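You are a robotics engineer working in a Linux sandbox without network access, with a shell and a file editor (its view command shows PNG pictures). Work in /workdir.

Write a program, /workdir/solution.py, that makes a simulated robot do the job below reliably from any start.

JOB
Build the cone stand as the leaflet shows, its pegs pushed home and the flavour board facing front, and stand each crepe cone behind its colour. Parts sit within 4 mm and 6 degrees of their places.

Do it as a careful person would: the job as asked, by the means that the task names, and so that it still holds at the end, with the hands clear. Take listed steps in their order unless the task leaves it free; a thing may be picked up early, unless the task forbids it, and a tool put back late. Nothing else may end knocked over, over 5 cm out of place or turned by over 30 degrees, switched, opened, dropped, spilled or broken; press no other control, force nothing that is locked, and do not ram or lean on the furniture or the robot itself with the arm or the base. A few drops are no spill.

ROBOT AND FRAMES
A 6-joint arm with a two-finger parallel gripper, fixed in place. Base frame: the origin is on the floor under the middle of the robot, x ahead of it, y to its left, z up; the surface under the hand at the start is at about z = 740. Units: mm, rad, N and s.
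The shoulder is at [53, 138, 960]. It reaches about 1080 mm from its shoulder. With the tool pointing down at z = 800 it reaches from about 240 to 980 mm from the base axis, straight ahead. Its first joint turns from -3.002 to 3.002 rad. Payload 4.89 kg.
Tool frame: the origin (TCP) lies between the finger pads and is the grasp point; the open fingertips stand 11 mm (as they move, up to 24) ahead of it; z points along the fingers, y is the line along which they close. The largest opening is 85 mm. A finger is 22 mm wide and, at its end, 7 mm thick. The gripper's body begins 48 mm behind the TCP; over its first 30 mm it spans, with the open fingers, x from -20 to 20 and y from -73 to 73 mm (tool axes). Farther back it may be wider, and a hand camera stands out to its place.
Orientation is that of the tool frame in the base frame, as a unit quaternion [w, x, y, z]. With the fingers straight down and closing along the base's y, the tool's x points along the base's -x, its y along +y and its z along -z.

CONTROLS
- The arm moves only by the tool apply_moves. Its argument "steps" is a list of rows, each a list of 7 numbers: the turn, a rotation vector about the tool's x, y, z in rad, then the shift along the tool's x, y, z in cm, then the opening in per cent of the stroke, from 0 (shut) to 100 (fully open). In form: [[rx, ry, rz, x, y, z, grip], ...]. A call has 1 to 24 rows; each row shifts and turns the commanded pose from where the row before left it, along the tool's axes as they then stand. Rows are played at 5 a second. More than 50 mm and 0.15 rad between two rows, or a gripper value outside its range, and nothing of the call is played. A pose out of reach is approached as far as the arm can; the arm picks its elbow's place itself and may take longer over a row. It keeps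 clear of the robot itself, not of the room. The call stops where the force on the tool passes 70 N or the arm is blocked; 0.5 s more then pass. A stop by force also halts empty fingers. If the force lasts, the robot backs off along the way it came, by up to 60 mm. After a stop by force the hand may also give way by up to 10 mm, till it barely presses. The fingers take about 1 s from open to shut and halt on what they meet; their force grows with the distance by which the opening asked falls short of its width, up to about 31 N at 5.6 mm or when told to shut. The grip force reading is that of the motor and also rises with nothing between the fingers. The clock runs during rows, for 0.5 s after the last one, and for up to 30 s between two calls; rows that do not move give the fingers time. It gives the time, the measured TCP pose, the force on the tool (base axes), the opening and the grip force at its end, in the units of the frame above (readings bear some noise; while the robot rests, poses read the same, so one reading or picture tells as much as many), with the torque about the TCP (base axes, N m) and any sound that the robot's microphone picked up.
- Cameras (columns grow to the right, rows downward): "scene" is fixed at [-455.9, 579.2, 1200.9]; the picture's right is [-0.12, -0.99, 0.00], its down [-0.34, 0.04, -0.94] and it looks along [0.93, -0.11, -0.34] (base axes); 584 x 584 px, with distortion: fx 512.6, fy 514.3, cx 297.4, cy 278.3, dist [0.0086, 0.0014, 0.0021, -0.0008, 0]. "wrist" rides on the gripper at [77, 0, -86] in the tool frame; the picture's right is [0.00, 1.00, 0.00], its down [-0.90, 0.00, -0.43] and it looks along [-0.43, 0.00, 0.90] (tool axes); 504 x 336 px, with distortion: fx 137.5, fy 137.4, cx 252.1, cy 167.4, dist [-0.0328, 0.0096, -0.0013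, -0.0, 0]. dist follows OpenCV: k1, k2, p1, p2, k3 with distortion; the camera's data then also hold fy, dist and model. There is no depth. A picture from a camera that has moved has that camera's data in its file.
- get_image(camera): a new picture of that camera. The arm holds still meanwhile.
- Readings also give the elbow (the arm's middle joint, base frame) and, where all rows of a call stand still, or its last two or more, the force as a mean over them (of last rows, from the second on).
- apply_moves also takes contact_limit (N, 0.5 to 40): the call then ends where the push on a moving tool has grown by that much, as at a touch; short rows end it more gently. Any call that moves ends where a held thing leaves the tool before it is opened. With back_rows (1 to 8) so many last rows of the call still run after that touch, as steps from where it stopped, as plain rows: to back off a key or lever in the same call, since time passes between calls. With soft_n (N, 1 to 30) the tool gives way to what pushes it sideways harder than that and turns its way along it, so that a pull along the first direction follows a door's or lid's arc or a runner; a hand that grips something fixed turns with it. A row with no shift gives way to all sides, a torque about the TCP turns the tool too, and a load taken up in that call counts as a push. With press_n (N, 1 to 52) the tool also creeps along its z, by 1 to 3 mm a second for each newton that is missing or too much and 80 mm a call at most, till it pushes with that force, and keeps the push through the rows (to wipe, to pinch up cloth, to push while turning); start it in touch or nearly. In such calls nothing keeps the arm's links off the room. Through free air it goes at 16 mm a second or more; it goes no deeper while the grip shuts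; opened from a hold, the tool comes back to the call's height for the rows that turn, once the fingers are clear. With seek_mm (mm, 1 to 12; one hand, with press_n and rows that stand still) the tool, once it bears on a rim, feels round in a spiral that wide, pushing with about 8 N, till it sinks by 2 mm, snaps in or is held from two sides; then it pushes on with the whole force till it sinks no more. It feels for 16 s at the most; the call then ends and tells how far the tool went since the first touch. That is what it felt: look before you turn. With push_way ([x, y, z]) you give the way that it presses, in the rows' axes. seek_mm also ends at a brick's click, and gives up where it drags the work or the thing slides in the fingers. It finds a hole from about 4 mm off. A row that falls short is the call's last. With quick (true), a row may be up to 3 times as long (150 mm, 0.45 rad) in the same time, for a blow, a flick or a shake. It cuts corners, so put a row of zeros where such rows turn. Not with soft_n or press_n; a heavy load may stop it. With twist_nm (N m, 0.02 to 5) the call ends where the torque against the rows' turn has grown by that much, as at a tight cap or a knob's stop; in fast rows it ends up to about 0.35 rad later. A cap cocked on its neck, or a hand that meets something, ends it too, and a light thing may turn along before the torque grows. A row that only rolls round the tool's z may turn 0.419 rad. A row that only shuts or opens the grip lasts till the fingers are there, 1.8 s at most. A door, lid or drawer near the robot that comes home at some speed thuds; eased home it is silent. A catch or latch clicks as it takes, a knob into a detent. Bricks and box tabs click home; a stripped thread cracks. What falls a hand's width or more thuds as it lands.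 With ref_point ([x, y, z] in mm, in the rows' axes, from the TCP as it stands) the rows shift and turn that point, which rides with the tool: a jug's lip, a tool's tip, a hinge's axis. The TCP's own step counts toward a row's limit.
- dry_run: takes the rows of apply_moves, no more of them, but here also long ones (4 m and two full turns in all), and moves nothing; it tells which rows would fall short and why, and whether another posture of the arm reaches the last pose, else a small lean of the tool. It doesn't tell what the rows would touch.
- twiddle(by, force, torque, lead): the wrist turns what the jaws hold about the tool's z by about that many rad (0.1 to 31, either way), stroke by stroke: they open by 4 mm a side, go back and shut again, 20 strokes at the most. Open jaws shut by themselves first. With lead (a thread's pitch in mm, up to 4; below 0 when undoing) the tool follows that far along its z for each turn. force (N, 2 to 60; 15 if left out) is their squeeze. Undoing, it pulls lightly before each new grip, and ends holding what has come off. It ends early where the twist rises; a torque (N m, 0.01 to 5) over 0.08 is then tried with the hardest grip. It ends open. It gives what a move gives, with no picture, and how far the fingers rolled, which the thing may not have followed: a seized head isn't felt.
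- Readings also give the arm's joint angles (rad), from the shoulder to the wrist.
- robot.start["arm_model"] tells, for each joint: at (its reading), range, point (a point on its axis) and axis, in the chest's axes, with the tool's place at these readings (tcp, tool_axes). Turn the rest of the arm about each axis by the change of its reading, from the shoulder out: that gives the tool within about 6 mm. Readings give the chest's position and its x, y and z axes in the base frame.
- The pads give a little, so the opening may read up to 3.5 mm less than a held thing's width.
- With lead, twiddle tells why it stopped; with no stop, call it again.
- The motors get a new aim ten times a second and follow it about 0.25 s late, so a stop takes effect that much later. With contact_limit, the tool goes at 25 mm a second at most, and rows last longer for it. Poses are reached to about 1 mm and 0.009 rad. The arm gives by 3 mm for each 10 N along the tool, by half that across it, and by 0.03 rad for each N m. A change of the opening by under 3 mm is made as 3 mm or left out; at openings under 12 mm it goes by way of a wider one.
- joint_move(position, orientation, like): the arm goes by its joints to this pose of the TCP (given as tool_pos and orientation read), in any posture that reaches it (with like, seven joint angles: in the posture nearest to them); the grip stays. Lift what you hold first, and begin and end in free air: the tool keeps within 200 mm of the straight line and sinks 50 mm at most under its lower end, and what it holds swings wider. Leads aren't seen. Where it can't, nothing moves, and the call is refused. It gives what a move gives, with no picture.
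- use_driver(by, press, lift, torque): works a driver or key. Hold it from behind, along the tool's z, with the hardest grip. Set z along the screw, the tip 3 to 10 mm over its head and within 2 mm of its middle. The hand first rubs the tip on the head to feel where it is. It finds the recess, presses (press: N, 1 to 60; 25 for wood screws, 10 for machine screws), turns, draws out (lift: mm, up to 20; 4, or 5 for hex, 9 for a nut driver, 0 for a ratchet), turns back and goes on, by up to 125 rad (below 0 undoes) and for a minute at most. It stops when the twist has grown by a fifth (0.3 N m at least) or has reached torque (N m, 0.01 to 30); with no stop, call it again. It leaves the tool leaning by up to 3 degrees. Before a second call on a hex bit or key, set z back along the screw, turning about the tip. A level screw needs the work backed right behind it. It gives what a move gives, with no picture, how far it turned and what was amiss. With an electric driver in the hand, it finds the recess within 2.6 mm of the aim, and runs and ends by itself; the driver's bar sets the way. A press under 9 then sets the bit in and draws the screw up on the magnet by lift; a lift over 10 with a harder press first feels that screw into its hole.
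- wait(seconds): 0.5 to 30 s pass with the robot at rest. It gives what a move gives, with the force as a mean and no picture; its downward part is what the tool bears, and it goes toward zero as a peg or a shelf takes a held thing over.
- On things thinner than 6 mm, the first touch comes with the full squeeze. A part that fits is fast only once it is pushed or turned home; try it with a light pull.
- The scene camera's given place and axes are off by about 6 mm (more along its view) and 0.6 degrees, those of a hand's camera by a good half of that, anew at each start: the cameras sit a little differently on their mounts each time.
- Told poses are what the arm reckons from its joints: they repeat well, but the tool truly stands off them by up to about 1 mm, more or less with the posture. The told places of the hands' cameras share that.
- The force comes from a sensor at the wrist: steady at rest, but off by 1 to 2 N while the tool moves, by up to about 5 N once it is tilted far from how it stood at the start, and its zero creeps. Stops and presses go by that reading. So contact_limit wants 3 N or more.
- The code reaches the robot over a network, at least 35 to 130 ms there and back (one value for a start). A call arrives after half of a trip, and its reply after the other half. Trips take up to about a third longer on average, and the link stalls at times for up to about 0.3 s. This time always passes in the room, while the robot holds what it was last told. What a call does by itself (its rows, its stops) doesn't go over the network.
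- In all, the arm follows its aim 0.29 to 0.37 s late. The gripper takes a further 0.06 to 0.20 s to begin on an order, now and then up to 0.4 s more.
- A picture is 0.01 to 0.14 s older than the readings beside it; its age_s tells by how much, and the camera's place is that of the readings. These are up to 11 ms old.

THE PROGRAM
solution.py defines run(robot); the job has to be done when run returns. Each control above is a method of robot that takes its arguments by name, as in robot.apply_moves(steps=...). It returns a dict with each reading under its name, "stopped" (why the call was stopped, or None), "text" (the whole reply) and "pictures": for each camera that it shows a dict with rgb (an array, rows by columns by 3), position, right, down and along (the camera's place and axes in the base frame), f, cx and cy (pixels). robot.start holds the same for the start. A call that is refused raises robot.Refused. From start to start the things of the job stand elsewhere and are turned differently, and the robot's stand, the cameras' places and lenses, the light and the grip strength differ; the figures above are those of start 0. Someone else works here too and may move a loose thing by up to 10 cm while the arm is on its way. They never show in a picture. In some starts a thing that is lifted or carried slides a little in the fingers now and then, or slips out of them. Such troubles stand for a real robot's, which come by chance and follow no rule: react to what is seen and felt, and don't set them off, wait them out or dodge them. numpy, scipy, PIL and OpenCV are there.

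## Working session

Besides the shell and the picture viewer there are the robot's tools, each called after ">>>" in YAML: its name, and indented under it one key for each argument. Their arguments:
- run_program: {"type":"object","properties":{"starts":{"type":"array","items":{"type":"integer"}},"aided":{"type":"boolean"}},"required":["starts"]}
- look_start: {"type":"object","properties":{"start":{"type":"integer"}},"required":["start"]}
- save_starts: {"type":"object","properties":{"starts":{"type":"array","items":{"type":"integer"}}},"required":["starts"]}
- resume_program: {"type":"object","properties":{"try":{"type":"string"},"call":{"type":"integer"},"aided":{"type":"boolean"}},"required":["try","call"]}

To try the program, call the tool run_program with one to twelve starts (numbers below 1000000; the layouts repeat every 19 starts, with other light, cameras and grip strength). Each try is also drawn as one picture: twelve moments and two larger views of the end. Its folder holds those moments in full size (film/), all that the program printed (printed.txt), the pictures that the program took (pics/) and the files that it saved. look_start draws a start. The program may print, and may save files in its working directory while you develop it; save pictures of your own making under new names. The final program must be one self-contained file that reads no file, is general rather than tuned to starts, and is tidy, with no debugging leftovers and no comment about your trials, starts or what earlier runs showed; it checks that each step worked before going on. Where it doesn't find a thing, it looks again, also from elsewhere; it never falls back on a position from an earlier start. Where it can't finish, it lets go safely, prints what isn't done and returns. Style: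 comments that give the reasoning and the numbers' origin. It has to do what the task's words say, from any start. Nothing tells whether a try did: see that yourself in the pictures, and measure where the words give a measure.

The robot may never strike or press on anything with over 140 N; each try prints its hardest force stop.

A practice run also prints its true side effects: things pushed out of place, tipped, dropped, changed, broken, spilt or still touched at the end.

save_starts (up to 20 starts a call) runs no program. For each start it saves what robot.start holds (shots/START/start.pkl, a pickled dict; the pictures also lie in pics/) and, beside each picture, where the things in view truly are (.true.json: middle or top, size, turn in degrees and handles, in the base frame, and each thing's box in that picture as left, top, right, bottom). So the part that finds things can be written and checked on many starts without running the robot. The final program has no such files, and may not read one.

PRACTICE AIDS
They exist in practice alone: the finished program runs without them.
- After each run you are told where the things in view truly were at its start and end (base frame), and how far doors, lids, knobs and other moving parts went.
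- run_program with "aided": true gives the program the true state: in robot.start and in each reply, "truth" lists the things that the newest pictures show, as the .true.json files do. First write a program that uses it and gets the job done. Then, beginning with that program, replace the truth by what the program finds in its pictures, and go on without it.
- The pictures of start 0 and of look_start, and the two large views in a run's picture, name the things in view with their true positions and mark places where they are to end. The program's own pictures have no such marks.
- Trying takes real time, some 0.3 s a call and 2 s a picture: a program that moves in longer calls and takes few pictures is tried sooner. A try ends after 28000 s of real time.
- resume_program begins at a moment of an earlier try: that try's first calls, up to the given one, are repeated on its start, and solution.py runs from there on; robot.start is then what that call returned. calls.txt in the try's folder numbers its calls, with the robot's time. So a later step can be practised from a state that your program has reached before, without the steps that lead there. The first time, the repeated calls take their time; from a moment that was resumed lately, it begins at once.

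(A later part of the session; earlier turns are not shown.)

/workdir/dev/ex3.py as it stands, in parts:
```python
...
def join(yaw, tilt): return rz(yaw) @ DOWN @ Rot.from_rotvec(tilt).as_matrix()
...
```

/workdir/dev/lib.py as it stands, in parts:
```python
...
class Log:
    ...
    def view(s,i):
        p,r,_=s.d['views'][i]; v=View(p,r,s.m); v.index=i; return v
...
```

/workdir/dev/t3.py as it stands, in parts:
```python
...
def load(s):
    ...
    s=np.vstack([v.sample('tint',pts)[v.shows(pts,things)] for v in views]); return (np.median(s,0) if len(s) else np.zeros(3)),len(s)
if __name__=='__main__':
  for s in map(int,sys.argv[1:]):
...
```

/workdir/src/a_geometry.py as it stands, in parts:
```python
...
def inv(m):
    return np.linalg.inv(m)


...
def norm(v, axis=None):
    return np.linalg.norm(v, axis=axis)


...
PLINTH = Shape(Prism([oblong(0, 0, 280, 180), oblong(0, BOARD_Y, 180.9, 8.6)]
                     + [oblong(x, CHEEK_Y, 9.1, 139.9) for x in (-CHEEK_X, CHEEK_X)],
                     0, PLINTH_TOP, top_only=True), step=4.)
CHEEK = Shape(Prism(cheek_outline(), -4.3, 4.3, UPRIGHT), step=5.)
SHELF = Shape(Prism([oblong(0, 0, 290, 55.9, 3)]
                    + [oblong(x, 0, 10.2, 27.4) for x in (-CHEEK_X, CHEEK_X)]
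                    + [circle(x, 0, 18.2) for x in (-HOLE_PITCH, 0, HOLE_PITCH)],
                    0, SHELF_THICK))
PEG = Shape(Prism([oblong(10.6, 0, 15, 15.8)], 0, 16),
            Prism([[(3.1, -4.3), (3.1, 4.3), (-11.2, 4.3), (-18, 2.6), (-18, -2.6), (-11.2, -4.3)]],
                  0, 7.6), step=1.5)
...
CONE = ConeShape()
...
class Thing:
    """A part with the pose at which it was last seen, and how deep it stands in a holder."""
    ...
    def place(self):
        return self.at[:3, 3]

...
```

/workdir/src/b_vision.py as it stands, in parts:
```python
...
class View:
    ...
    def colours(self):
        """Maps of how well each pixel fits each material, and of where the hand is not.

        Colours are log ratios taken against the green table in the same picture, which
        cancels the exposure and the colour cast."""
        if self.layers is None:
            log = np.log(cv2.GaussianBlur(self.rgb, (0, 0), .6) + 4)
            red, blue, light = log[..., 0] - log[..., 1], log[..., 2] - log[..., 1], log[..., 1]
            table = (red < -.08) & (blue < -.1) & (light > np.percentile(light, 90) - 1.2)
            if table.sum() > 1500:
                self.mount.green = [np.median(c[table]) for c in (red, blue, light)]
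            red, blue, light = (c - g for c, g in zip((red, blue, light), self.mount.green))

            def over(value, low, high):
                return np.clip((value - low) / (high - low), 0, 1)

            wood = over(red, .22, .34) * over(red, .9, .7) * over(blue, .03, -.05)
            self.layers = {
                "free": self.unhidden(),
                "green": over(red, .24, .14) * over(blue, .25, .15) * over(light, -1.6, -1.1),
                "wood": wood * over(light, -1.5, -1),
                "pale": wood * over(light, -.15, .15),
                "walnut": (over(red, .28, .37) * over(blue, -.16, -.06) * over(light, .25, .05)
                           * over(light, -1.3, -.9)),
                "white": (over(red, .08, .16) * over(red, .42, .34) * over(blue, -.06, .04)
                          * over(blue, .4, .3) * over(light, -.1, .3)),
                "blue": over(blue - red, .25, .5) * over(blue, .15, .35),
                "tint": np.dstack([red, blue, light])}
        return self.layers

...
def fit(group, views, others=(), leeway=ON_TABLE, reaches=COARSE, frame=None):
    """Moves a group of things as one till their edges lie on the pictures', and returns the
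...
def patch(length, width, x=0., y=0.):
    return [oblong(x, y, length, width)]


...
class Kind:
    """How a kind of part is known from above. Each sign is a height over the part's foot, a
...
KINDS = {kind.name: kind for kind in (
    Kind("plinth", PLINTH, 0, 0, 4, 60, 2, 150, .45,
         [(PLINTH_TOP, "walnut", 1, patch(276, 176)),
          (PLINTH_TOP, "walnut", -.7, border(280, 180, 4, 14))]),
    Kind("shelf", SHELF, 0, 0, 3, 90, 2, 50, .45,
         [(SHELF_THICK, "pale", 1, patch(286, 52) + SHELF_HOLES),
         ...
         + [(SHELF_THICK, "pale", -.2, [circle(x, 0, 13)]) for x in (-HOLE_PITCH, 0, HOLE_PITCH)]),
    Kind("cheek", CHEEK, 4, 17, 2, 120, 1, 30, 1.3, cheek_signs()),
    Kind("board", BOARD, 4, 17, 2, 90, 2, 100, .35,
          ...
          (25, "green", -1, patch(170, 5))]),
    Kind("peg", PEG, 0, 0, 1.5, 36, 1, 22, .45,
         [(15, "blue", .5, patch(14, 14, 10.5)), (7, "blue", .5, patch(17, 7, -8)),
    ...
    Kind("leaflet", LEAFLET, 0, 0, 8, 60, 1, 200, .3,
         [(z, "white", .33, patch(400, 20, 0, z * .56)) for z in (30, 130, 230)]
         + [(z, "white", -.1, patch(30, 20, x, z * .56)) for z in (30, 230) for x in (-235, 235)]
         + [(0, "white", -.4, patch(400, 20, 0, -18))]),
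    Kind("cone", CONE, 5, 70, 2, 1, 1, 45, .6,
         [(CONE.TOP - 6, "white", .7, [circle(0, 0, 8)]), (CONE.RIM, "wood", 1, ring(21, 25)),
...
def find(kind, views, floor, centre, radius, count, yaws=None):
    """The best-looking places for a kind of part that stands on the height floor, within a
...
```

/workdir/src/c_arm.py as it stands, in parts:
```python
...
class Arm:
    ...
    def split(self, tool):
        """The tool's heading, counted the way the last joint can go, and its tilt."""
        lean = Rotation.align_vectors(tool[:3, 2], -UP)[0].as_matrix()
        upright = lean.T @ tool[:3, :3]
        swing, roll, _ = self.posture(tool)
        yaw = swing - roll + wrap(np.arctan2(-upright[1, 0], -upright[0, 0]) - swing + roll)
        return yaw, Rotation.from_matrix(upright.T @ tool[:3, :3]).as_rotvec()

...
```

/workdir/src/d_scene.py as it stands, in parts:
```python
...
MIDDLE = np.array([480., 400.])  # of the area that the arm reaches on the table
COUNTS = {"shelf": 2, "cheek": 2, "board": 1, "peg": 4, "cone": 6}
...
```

View /workdir/v/a.png

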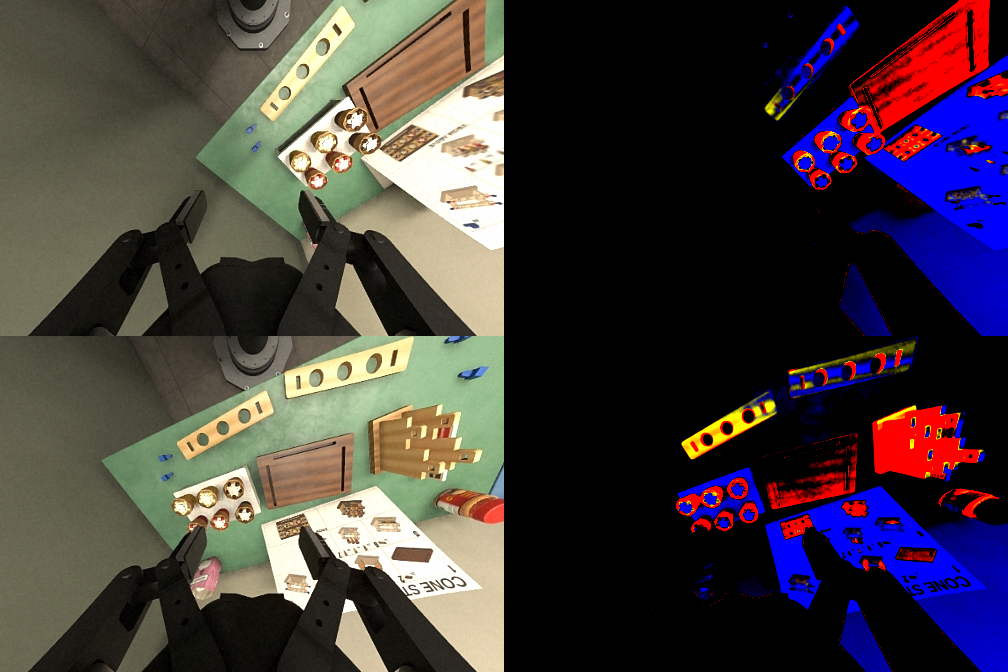

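```bash
cd /workdir; python3 - <<'E'
p='/workdir/src/b_vision.py'; s=open(p).read()
s=s.replace('''            wood = over(red, .22, .34) * over(red, .9, .7) * over(blue, .03, -.05)
''','''            # Where the red channel is at its limit, lit wood looks paler than it is.
            glare = over(log[..., 0], np.log(235), np.log(255))
            wood = (over(red + .15 * glare, .22, .34) * over(red, .9, .7)
                    * over(blue - .07 * glare, .03, -.05))
''')
s=s.replace('Kind("peg", PEG, 0, 0, 1.5, 36, 1, 22, .45,','Kind("peg", PEG, 0, 0, 1.5, 36, 1, 30, .45,')
s=s.replace('Kind("shelf", SHELF, 0, 0, 3, 90, 2, 50, .45,','Kind("shelf", SHELF, 0, 0, 3, 90, 2, 50, .3,')
s=s.replace('Kind("plinth", PLINTH, 0, 0, 4, 60, 2, 150, .45,','Kind("plinth", PLINTH, 0, 0, 4, 60, 2, 150, .3,')
s=s.replace('Kind("cheek", CHEEK, 4, 17, 2, 120, 1, 30, 1.3,','Kind("cheek", CHEEK, 4, 17, 2, 120, 1, 30, 1.,')
s=s.replace('Kind("cone", CONE, 5, 70,','Kind("cone", CONE, 4.5, 70,')
open(p,'w').write(s)
E
cat > dev/t4.py <<'E'
import sys
exec(open('/workdir/dev/t3.py').read().replace("if __name__=='__main__':","if 0:"))
def kn(n): return 'shelf' if 'shelf' in n else 'cone' if 'crepe' in n else n.split()[-1]
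def data(r):
    if r.isdigit():
        V,C,pl,tr=load(int(r)); return V,pl,tr
    L=Log(r); tr=list({(t['name'],tuple(t['centre'])):t for i in range(7) for t in L.d['views'][i][2]}.values())
    return [L.view(i) for i in range(7)],Thing('plinth',PLINTH,L.d['points'][0]['job']['plinth'][1]['at']),tr
for r in sys.argv[1:]:
    V,pl,tr=data(r); out=[r]
    for k in ['plinth','leaflet',*COUNTS]:
        o=[]; things=[pl]
        for sc,t in find(KINDS[k],V,740,MIDDLE,620,COUNTS.get(k,1)+2):
            if k=='leaflet': o.append('%.2f %s'%(sc,(inv(pl.at)@t.at)[:2,3].round())); continue
            q=fit([t],V,things); d=min(norm(t.place[:2]-x['centre'][:2]) for x in tr if kn(x['name'])==k)
            o.append('%.2f/%.2f%s'%(sc,q,'' if d<6 else '!')); things+=[t]*int(d<6)
        out.append(k[:2]+' '+' '.join(o))
    print(' | '.join(out),flush=True)
E
(python3 dev/t4.py 0 1 2 3 4 014_start8 > /tmp/a.txt &  python3 dev/t4.py 5 6 7 9 013_start5 014_start6 > /tmp/b.txt; wait); cat /tmp/a.txt /tmp/b.txt
```

```text
0 | pl 0.86/0.99 0.31/0.29! | le 0.64 [  85. -105.] 0.54 [-124. -229.] 0.40 [ 284. -123.] | sh 0.78/0.92 0.77/0.90 0.38/0.60! 0.37/0.63! | ch 1.81/0.80 1.65/0.83 1.53/0.39! 1.52/0.41! | bo 0.66/0.85 0.58/0.61! | pe 1.29/0.86 1.26/0.90 1.25/0.85 1.15/0.85 0.67/0.66! 0.63/0.60! | co 1.50/0.90 1.48/0.90 1.40/0.98 1.40/0.93 1.39/0.98 1.36/0.91 0.69/0.59! 0.68/0.38!
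1 | pl 0.86/0.96 | le 0.64 [-62. 112.] 0.50 [154. 212.] 0.44 [-266.  124.] | sh 0.82/0.89 0.81/0.87 0.39/0.61! 0.38/0.66! | ch 1.90/0.82 1.89/0.83 1.31/0.39! 1.29/0.30! | bo 0.86/0.85! | pe 1.29/0.86 1.28/0.85 1.17/0.82 0.99/0.83 0.74/0.50! 0.70/0.54! | co 1.50/0.86 1.47/0.86 1.42/0.91 1.40/0.95 1.28/0.87 1.28/0.93 0.72/0.58! 0.65/0.64!
2 | pl 0.89/0.98 0.32/0.37! | le 0.65 [ -8. 114.] 0.48 [134. 278.] 0.45 [-205.  149.] | sh 0.79/0.85 0.76/0.89 0.38/0.57! 0.37/0.57! | ch 1.96/0.79 1.92/0.82 1.57/0.42! 1.48/0.38! | bo 0.85/0.84 | pe 1.28/0.88 1.26/0.86 1.05/0.54 1.04/0.81 0.69/0.51! 0.62/0.64! | co 1.42/0.90 1.38/0.95 1.37/0.93 1.35/0.95 1.34/0.89 1.34/0.92 0.70/0.46! 0.64/0.50!
3 | pl 0.92/0.83 0.37/0.36! 0.31/0.21! | le 0.66 [  13. -132.] 0.50 [-203. -210.] 0.48 [ 238. -189.] | sh 0.79/0.86 0.78/0.87 0.41/0.67! 0.40/0.64! | ch 1.91/0.65 1.84/0.69 1.30/0.26! 1.29/0.34! | bo 0.84/0.83 | pe 1.30/0.74 1.13/0.75 1.08/0.86 1.02/0.70 0.60/0.54! 0.59/0.47! | co 1.44/0.88 1.42/0.84 1.42/0.81 1.40/0.87 1.32/0.90 1.28/0.92 0.70/0.52! 0.68/0.39!
4 | pl 0.89/0.76 0.33/0.32! 0.31/0.26! | le 0.67 [ 33. 120.] 0.48 [253. 229.] 0.48 [-188.  249.] | sh 0.80/0.89 0.79/0.86 0.37/0.59! 0.37/0.61! | ch 1.86/0.78 1.86/0.82 1.42/0.31! 1.35/0.24! | bo 0.80/0.85 | pe 1.28/0.91 1.21/0.93 1.10/0.90 1.08/0.85 0.66/0.56! 0.57/0.62! | co 1.49/0.92 1.49/0.94 1.45/0.96 1.39/0.96 1.30/0.92 1.27/0.94 0.67/0.56! 0.67/0.44!
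014_start8 | pl 0.88/0.68 0.33/0.26! 0.33/0.34! | le 0.61 [-36. 119.] 0.49 [185. 281.] 0.46 [-236.  124.] | sh 0.76/0.64 0.70/0.65 0.36/0.44! 0.35/0.51! | ch 1.87/0.58 1.84/0.59 1.28/0.39! 1.23/0.36! | bo 0.60/0.74 | pe 1.28/0.74 1.23/0.75 0.96/0.70 0.95/0.75 0.70/0.59! 0.65/0.63! | co 1.44/0.98 1.44/0.94 1.43/0.92 1.37/0.91 1.33/0.97 1.28/0.98 0.70/0.56! 0.63/0.55!
5 | pl 0.89/0.70 0.34/0.24! | le 0.64 [  2. 130.] 0.49 [107. 301.] 0.44 [-200.   98.] | sh 0.80/0.82 0.80/0.82 0.38/0.58! 0.37/0.57! | ch 2.02/0.71 1.93/0.72 1.64/0.44! 1.52/0.25! | bo 0.83/0.75 0.39/0.29! | pe 1.25/0.76 1.14/0.75 1.10/0.73 1.00/0.76 0.68/0.49! 0.60/0.50! | co 1.46/0.79 1.37/0.82 1.35/0.81 1.31/0.79 1.30/0.84 1.25/0.88 0.73/0.49! 0.69/0.52!
6 | pl 0.88/0.77 0.31/0.26! 0.31/0.21! | le 0.59 [138. 166.] 0.54 [-69. 150.] 0.45 [162. 445.] | sh 0.83/0.90 0.81/0.88 0.43/0.67! 0.40/0.65! | ch 1.98/0.78 1.98/0.78 1.49/0.39! 1.48/0.30! | bo 0.84/0.79 | pe 1.29/0.81 1.26/0.90 1.05/0.87 0.99/0.72 0.68/0.59! 0.65/0.55! | co 1.50/0.87 1.45/0.92 1.41/0.90 1.40/0.95 1.37/0.86 1.32/0.87 0.73/0.45! 0.68/0.56!
7 | pl 0.90/0.71 0.32/0.22! 0.31/0.27! | le 0.59 [  9. 114.] 0.45 [-189.  154.] 0.41 [207. 164.] | sh 0.80/0.89 0.75/0.93 0.38/0.64! 0.36/0.62! | ch 1.94/0.83 1.86/0.80 1.43/0.25! 1.42/0.26! | bo 0.79/0.84 0.36/0.45! | pe 1.30/0.86 1.25/0.89 1.17/0.78 1.06/0.81 0.62/0.58! 0.60/0.53! | co 1.51/0.93 1.48/0.89 1.47/0.94 1.41/0.97 1.34/0.88 1.32/0.93 0.72/0.51! 0.69/0.38!
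9 | pl 0.89/0.80 0.34/0.22! 0.30/0.25! | le 0.64 [  4. 130.] 0.48 [196. 202.] 0.45 [-183.  205.] | sh 0.84/0.91 0.82/0.89 0.43/0.66! 0.42/0.66! | ch 1.98/0.83 1.82/0.84 1.62/0.28! 1.59/0.33! | bo 0.87/0.84 | pe 1.29/0.84 1.14/0.89 1.04/0.86 1.03/0.80 0.63/0.66! 0.61/0.66! | co 1.50/0.94 1.49/0.92 1.45/0.97 1.43/0.98 1.37/0.92 1.37/0.95 0.76/0.53! 0.74/0.54!
013_start5 | pl 0.89/0.91 0.36/0.25! | le 0.65 [  2. 130.] 0.48 [192. 268.] 0.43 [-200.   99.] | sh 0.79/0.84 0.79/0.82 0.38/0.60! 0.37/0.58! | ch 2.04/0.64 1.92/0.67 1.65/0.37! 1.55/0.30! | bo 0.83/0.75 | pe 1.26/0.70 1.11/0.70 1.10/0.70 0.99/0.68 0.66/0.22! 0.59/0.54! | co 1.46/0.79 1.41/0.82 1.35/0.81 1.32/0.83 1.31/0.82 1.29/0.86 0.74/0.51! 0.71/0.50!
014_start6 | pl 0.89/0.74 0.32/0.21! 0.31/0.25! | le 0.59 [138. 166.] 0.53 [-69. 151.] 0.45 [168. 438.] | sh 0.82/0.90 0.81/0.89 0.43/0.67! 0.40/0.66! | ch 1.98/0.74 1.98/0.77 1.48/0.40! 1.48/0.29! | bo 0.83/0.79 | pe 1.28/0.78 1.27/0.78 1.05/0.89 1.00/0.75 0.68/0.59! 0.65/0.47! | co 1.50/0.86 1.47/0.92 1.42/0.92 1.42/0.90 1.35/0.85 1.31/0.87 0.74/0.43! 0.68/0.43!
```

```bash
cd /workdir; python3 - <<'E'
p='/workdir/src/b_vision.py'; s=open(p).read()
s=s.replace('Kind("peg", PEG, 0, 0, 1.5, 36, 1, 30, .45,','Kind("peg", PEG, 0, 0, 1.5, 36, 1, 30, .7,')
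s=s.replace('Kind("shelf", SHELF, 0, 0, 3, 90, 2, 50, .3,','Kind("shelf", SHELF, 0, 0, 3, 90, 2, 50, .5,')
s=s.replace('Kind("plinth", PLINTH, 0, 0, 4, 60, 2, 150, .3,','Kind("plinth", PLINTH, 0, 0, 4, 60, 2, 150, .4,')
s=s.replace('Kind("cone", CONE, 4.5, 70, 2, 1, 1, 45, .6,','Kind("cone", CONE, 4.5, 70, 2, 1, 1, 45, .9,')
s=s.replace('''         [(z, "white", .33, patch(400, 20, 0, z * .56)) for z in (30, 130, 230)]
         + [(z, "white", -.1, patch(30, 20, x, z * .56)) for z in (30, 230) for x in (-235, 235)]
         + [(0, "white", -.4, patch(400, 20, 0, -18))]),''','''         [(z, "green", -.5, patch(410, 20, 0, z * .56)) for z in (20, 70)]
         + [(z, "white", .5, patch(410, 20, 0, z * .56)) for z in (20, 70, 150)]
         + [(20, "green", .3, patch(24, 24, x, 11)) for x in (-228, 228)]
         + [(0, "white", -.6, patch(410, 16, 0, -14))]),''')
s=s.replace('''                "green": over(red, .24, .14) * over(blue, .25, .15) * over(light, -1.6, -1.1),''','''                "green": (over(red + .15 * glare, .24, .14) * over(blue, .25, .15)
                          * over(light, -1.6, -1.1)),''')
open(p,'w').write(s)
E
sed -i "s/for k in \['plinth','leaflet',\*COUNTS\]/for k in __import__('os').environ.get('K','plinth leaflet shelf cheek board peg cone').split()/" dev/t4.py
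K=leaflet python3 dev/t4.py 0 1 2 3 6 014_start8 014_start6
```

```text
0 | le 1.63 [  91. -122.] 1.17 [ -73. -340.] 1.09 [ 164. -316.]
1 | le 1.50 [-56. 128.] 1.20 [132. 325.] 1.02 [-196.  316.]
2 | le 1.50 [-13. 131.] 1.16 [186. 316.] 1.11 [-193.  324.]
3 | le 1.58 [  13. -143.] 1.32 [-175. -361.] 1.14 [ 151. -314.]
6 | le 1.54 [ 33. 138.] 1.17 [ 10. 341.] 1.11 [194. 257.]
014_start8 | le 1.64 [-26. 132.] 1.26 [113. 358.] 1.11 [-210.  298.]
014_start6 | le 1.54 [ 33. 138.] 1.17 [ 11. 341.] 1.11 [195. 257.]
```

```bash
cd /workdir; ls; wc -l src/* dev/*.py; cat build.sh; cat src/a_geometry.py
```

```text
build.sh
dev
old
pics
runs
shots
solution.py
src
start0
v
   340 src/a_geometry.py
   375 src/b_vision.py
   147 src/c_arm.py
   287 src/d_scene.py
   389 src/e_job.py
   100 dev/ba.py
    35 dev/base.py
    64 dev/ex1.py
    83 dev/ex2.py
    52 dev/ex3.py
    37 dev/ex4.py
    29 dev/ex5.py
    78 dev/hook.py
    44 dev/lib.py
    64 dev/m1.py
    27 dev/m2.py
    15 dev/m3.py
    28 dev/m4.py
    11 dev/rect.py
     5 dev/res.py
     2 dev/show.py
     2 dev/state.py
    21 dev/t1.py
    16 dev/t2.py
    26 dev/t3.py
    18 dev/t4.py
     7 dev/zoom.py
  2302 total
#!/bin/sh
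# build.sh [dev files...]: concatenates the sources into solution.py
cd /workdir && cat src/*.py "$@" > solution.py && python3 -m py_compile solution.py && rm -rf __pycache__ && wc -l solution.py
"""Builds the cone stand in the leaflet's order and fills it with the crepe cones.

Every part is found by its colours in the hand camera and then measured by fitting the edges
of its shape. Each part is measured again just before it is gripped, in the fingers, and
after it is let go. All places of the stand are reckoned from the plinth, whose board groove
marks the front. Units: mm, rad, N. Poses are 4 x 4 matrices.
"""
import itertools

import cv2
import numpy as np
from scipy.ndimage import gaussian_filter1d
from scipy.optimize import linear_sum_assignment
from scipy.spatial.transform import Rotation

UP = np.array([0., 0., 1.])


class Trouble(Exception):
    """A step has gone wrong in a way that calls for another attempt, or for stopping."""


class Dropped(Trouble):
    """The part has slipped out of the fingers."""


# ------------------------------------------------------------------------------------ poses

def pose(place=(0, 0, 0), turn=(0, 0, 0)):
    """The pose with this origin and this rotation vector."""
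    m = np.eye(4)
    m[:3, :3] = Rotation.from_rotvec(np.array(turn, float)).as_matrix()
    m[:3, 3] = place
    return m


def level(place, yaw=0.):
    return pose(place, (0, 0, yaw))


def inv(m):
    return np.linalg.inv(m)


def put(m, points):
    return np.asarray(points, float) @ m[:3, :3].T + m[:3, 3]


def shifted(m, by):
    """The pose moved along the base's axes."""
    return pose(by) @ m


def turn_of(m):
    return Rotation.from_matrix(m[:3, :3]).as_rotvec()


def yaw_of(m):
    return np.arctan2(m[1, 0], m[0, 0])


def lean_of(m):
    return np.arccos(np.clip(m[2, 2], -1, 1))


def wrap(angle):
    return (angle + np.pi) % (2 * np.pi) - np.pi


def heading(yaw):
    return np.array([np.cos(yaw), np.sin(yaw), 0.])


def norm(v, axis=None):
    return np.linalg.norm(v, axis=axis)


def blend(poses):
    """The mean of poses that lie close together."""
    return pose(np.mean([m[:3, 3] for m in poses], 0),
                Rotation.from_matrix([m[:3, :3] for m in poses]).mean().as_rotvec())


# ----------------------------------------------------------------------------------- shapes

def oblong(x, y, length, width, cut=0.):
    """The outline of a rectangle round (x, y), with its corners cut off if asked."""
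    a, b = length / 2, width / 2
    if cut:
        half = [(a - cut, -b), (a, cut - b), (a, b - cut), (a - cut, b)]
    else:
        half = [(a, -b), (a, b)]
    return np.vstack([half, -np.array(half)]) + (x, y)


def circle(x, y, radius, n=24):
    t = np.arange(n) * 2 * np.pi / n
    return np.c_[x + radius * np.cos(t), y + radius * np.sin(t)]


def spread(length, step):
    """Fractions along an edge, about a step apart and clear of its rounded ends."""
    n = max(1, int((length - 2) / step))
    return .5 + (np.arange(n) - (n - 1) / 2) * step / length


# Stands an outline drawn in (y, z) upright, with its thickness along x.
UPRIGHT = np.array([[0., 0, 1, 0], [1, 0, 0, 0], [0, 1, 0, 0], [0, 0, 0, 1]])


class Prism:
    """An outline with holes, drawn out from one height to another."""
    CELLS = 4  # per mm, in the raster that tells what is solid

    def __init__(self, loops, low, high, frame=np.eye(4), top_only=False):
        self.loops = [np.array(loop, float) for loop in loops]
        self.frame, self.top_only = frame, top_only
        self.low = np.r_[self.loops[0].min(0), low]
        self.high = np.r_[self.loops[0].max(0), high]
        size = np.ceil((self.high - self.low)[:2] * self.CELLS).astype(int) + 2
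        self.raster = np.zeros(size[::-1], np.uint8)
        for i, loop in enumerate(self.loops):
            corners = np.round((loop - self.low[:2]) * self.CELLS).astype(np.int32)
            cv2.fillPoly(self.raster, [corners], int(i == 0))

    def hides(self, points, eye):
        """Which of the points lie behind the prism as seen from the eye."""
        back = inv(self.frame)
        start = put(back, points)
        ray = put(back, eye) - start
        ray[abs(ray) < 1e-9] = 1e-9
        t0, t1 = (self.low - start) / ray, (self.high - start) / ray
        enter = np.maximum(np.minimum(t0, t1).max(1), 0)
        leave = np.minimum(np.maximum(t0, t1).min(1), 1)
        hit = enter < leave
        t = enter[hit, None] + (leave - enter)[hit, None] * np.linspace(.01, .99, 24)
        at = start[hit, None, :2] + t[..., None] * ray[hit, None, :2] - self.low[:2]
        cell = np.round(at * self.CELLS).astype(int)
        hit[hit] = self.raster[cell[..., 1], cell[..., 0]].any(1)
        return hit

    def edges(self, step):
        """Points on the edges, each with the edge's direction and a way out of the solid."""
        rows = []
        low, high = self.low[2], self.high[2]
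        for k, loop in enumerate(self.loops):
            side = np.roll(loop, -1, 0) - loop
            length = norm(side, 1)
            along = side / length[:, None]
            sense = np.sign(np.sum(loop[:, 0] * side[:, 1] - loop[:, 1] * side[:, 0]))
            out = (-sense if k else sense) * np.c_[along[:, 1], -along[:, 0]]
            for i, corner in enumerate(loop):
                for z, up in ((high, 1),) if self.top_only else ((high, 1), (low, -1)):
                    if length[i] > 2.5:
                        rows += [[*(corner + f * side[i]), z, *along[i], 0, *out[i], up]
                                 for f in spread(length[i], step)]
                # Short edges get their points closer, as they alone fix a plate seen edge-on.
                if k == 0 and not self.top_only and out[i] @ out[i - 1] < .8:
                    rows += [[*corner, low + f * (high - low), 0, 0, 1, *(out[i] + out[i - 1]), 0]
                             for f in spread(high - low, min(step, (high - low) / 12))]
        rows = np.array(rows).reshape(-1, 3, 3) @ self.frame[:3, :3].T
        rows[:, 0] += self.frame[:3, 3]
        return rows

    def face(self):
        """Points 4 mm apart on the upper end face."""
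        cells = np.argwhere(self.raster[::4 * self.CELLS, ::4 * self.CELLS])[:, ::-1]
        return put(self.frame, np.c_[4 * cells + self.low[:2], np.full(len(cells), self.high[2])])


class Shape:
    """A part made of prisms. Its origin is the middle of its underside."""
    rough = 1.

    def __init__(self, *prisms, step=3.):
        self.prisms = prisms
        if step:
            self.rows = np.vstack([p.edges(step) for p in prisms])
            self.skin = np.vstack([self.rows[:, 0]] + [p.face() for p in prisms])
            self.middle = (self.skin.min(0) + self.skin.max(0)) / 2

    def edges(self, eye):
        return self.rows

    def hides(self, points, eye):
        return np.any([p.hides(points, eye) for p in self.prisms], 0)


class ConeShape:
    """A crepe cone, with its origin at its tip. Its outline depends on where the eye is."""
    RIM, SLEEVE, TOP = 129., 104., 139.
    rough = 2.  # its rim waves by 2 mm, so edges are matched twice as loosely

    def __init__(self):
        self.skin = np.vstack([self.ring(z, 36, 0)[:, 0] for z in np.arange(self.RIM, 0, -8)]
                              + [np.c_[circle(0, 0, r), np.full(24, z)]
                                 for r, z in ((19, self.RIM + 6), (8, self.TOP))])
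        self.middle = self.TOP / 2 * UP

    def radius(self, z):
        return np.interp(z, [0, self.SLEEVE, self.RIM], [2, 23.8, 25.2])

    def ring(self, z, n, up):
        out = np.c_[circle(0, 0, 1, n), np.zeros(n)]
        return np.stack([out * self.radius(z) + z * UP, np.cross(UP, out), out + up * UP], 1)

    def edges(self, eye):
        rows = [self.ring(self.RIM, 48, 1), self.ring(self.SLEEVE, 36, 0)]
        slope = .21
        z = np.arange(4, self.RIM - 4, 3.)
        # The line of sight grazes the flank where the flank's normal is square to it.
        grazing = (self.radius(0) + slope * eye[2]) / max(norm(eye[:2]), 1e-6)
        if abs(grazing) < .9:
            for side in (-1, 1):
                out = heading(np.arctan2(eye[1], eye[0]) + side * np.arccos(grazing))
                at = self.radius(z)[:, None] * out + z[:, None] * UP
                rows.append(np.stack(np.broadcast_arrays(at, UP + slope * out, 2 * out), 1))
        return np.vstack(rows)

    def hides(self, points, eye):
        ray = eye - points
        ray /= norm(ray, 1)[:, None]
        nearest = -(points[:, :2] * ray[:, :2]).sum(1) / ((ray[:, :2] ** 2).sum(1) + 1e-9)
        at_rim = (self.RIM - 1 - points[:, 2]) / np.where(abs(ray[:, 2]) < 1e-6, 1e-6, ray[:, 2])
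        t = np.c_[at_rim, nearest[:, None] + np.linspace(-30, 30, 13)].clip(1, None)
        at = points[:, None] + t[..., None] * ray[:, None]
        inside = (at[..., 2] > 0) & (at[..., 2] < self.RIM)
        return (inside & (norm(at[..., :2], 2) < self.radius(at[..., 2]) - .3)).any(1)


# The kit's measures, from close pictures of its parts. In the plinth's frame x runs to the
# right and y to the back, as seen from the stand's front.
PLINTH_TOP = 26.
GROOVE_DEPTH = 18.
CHEEK_X, CHEEK_Y, BOARD_Y = 112., 10., -76.
TENON_Y, TENON_HEIGHT = 37., 30.
SHOULDERS = (92., 132.)  # front and back, over the cheek's foot
SHELF_THICK = 12.
HOLE_PITCH = 68.
PEG_HEAD = (2.5, 18.5)  # its span along the peg's x; the shank points to -x
BOARD_HEIGHT = 58.


def cheek_outline():
    """The stepped outline of a cheek and the two peg holes in its tenons."""
    outline, holes = [(-70, 0), (70, 0)], []
    for y, z in ((TENON_Y, SHOULDERS[1]), (-TENON_Y, SHOULDERS[0])):
        top = z + TENON_HEIGHT
        outline += [(69.7 if y > 0 else 0, z), (y + 12.9, z), (y + 12.9, top - 3.2),
                    (y + 9.7, top), (y - 9.7, top), (y - 12.9, top - 3.2), (y - 12.9, z),
                    (0 if y > 0 else -69.7, z)]
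        holes.append(oblong(y, z + 16.7, 11.5, 11.2))
    return [outline] + holes


PLINTH = Shape(Prism([oblong(0, 0, 280, 180), oblong(0, BOARD_Y, 180.9, 8.6)]
                     + [oblong(x, CHEEK_Y, 9.1, 139.9) for x in (-CHEEK_X, CHEEK_X)],
                     0, PLINTH_TOP, top_only=True), step=4.)
CHEEK = Shape(Prism(cheek_outline(), -4.3, 4.3, UPRIGHT), step=5.)
SHELF = Shape(Prism([oblong(0, 0, 290, 55.9, 3)]
                    + [oblong(x, 0, 10.2, 27.4) for x in (-CHEEK_X, CHEEK_X)]
                    + [circle(x, 0, 18.2) for x in (-HOLE_PITCH, 0, HOLE_PITCH)],
                    0, SHELF_THICK))
PEG = Shape(Prism([oblong(10.6, 0, 15, 15.8)], 0, 16),
            Prism([[(3.1, -4.3), (3.1, 4.3), (-11.2, 4.3), (-18, 2.6), (-18, -2.6), (-11.2, -4.3)]],
                  0, 7.6), step=1.5)
BOARD = Shape(Prism([oblong(0, 0, 180, 8)], 0, BOARD_HEIGHT))
CONE = ConeShape()
RACK = Shape(Prism([oblong(0, 0, 96, 160)], 0, 20))
HOLDER = Shape(Prism([oblong(0, 0, 120, 40)], 0, 20))
TRAY = Shape(Prism([oblong(0, 0, 230, 150)], 0, 70))
LEAFLET = Shape(Prism([oblong(0, 150, 420, 300)], -2, 0, pose(turn=(1.06, 0, 0))), step=8.)


def tip_reach(opening):
    """How far the fingertips stand ahead of the TCP: they swing on links of 57.5 mm, which
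    gives the stated 11 mm when open and 24 mm when shut."""
    return np.sqrt(57.5 ** 2 - (opening / 2 - 5.7) ** 2) - 33


def hand_shape(opening):
    """The gripper in the tool's frame, grown by about 2 mm, to mask it in pictures."""
    half, tip = opening / 2, tip_reach(opening)
    prisms = [Prism([[(-45, -150), (45, -150), (45, -80), (22, -52), (-22, -52), (-45, -80)]],
                    -23, 23, UPRIGHT)]
    for side in (-1, 1):
        pad = [(half + 1, tip + 2), (half + 16, tip + 2), (half + 16, tip - 40),
               (half + 1, tip - 40)]
        links = [(half - 1, tip - 36), (half + 35, tip - 43), (75, -90), (0, -90), (3, -75)]
        prisms += [Prism([np.array(pad) * (side, 1)], -13, 13, UPRIGHT),
                   Prism([np.array(links) * (side, 1)], -21, 21, UPRIGHT)]
    return Shape(*prisms, step=None)


def hand_boxes(opening):
    """The room that the hand takes up, as boxes in the tool's frame that are mirrored in y:
    x from, x to, y from, y to, z from, z to."""
    half, tip = opening / 2, tip_reach(opening)
    return np.array([(-11, 11, half, half + 8, tip - 6, tip),  # fingertip
                     (-11.5, 11.5, half, half + 14, tip - 38, tip - 6),  # finger
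                     (-18, 18, half, half + 32, tip - 55, tip - 38),  # its links
                     (-18, 18, 0, min(half + 45, 73), tip - 70, tip - 55),
                     (-20, 20, 0, 73, -103, tip - 70),
                     (-40, 40, 0, 40, -250, -103),  # body
                     (-58, -20, 0, 20, -122, -80),  # box on its back
                     (40, 104, 0, 16, -130, -84)])  # camera


def hand_gap(points, opening):
    """The least distance of points, given in the tool's frame, from the hand."""
    boxes = hand_boxes(opening)
    at = np.c_[points[:, 0], abs(points[:, 1]), points[:, 2]][:, None]
    beyond = np.maximum(boxes[:, ::2] - at, at - boxes[:, 1::2])
    return (norm(beyond.clip(0), 2) + beyond.max(2).clip(None, 0)).min(initial=99)


def hand_points(opening):
    """Points all through the hand, its corners among them, in the tool's frame."""
    half = np.array([point for box in hand_boxes(opening) for point in itertools.product(
        *np.linspace(box[::2], box[1::2], 3).T)])
    return np.vstack([half, half * (1, -1, 1)])


class Thing:
    """A part with the pose at which it was last seen, and how deep it stands in a holder."""

    def __init__(self, name, shape, at, sunk=0.):
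        self.name, self.shape, self.at, self.sunk = name, shape, at, sunk
        self.colour, self.fallen = None, False

    @property
    def place(self):
        return self.at[:3, 3]

    @property
    def middle(self):
        return put(self.at, self.shape.middle)

    def copy(self, at=None):
        return Thing(self.name, self.shape, self.at if at is None else at, self.sunk)
```

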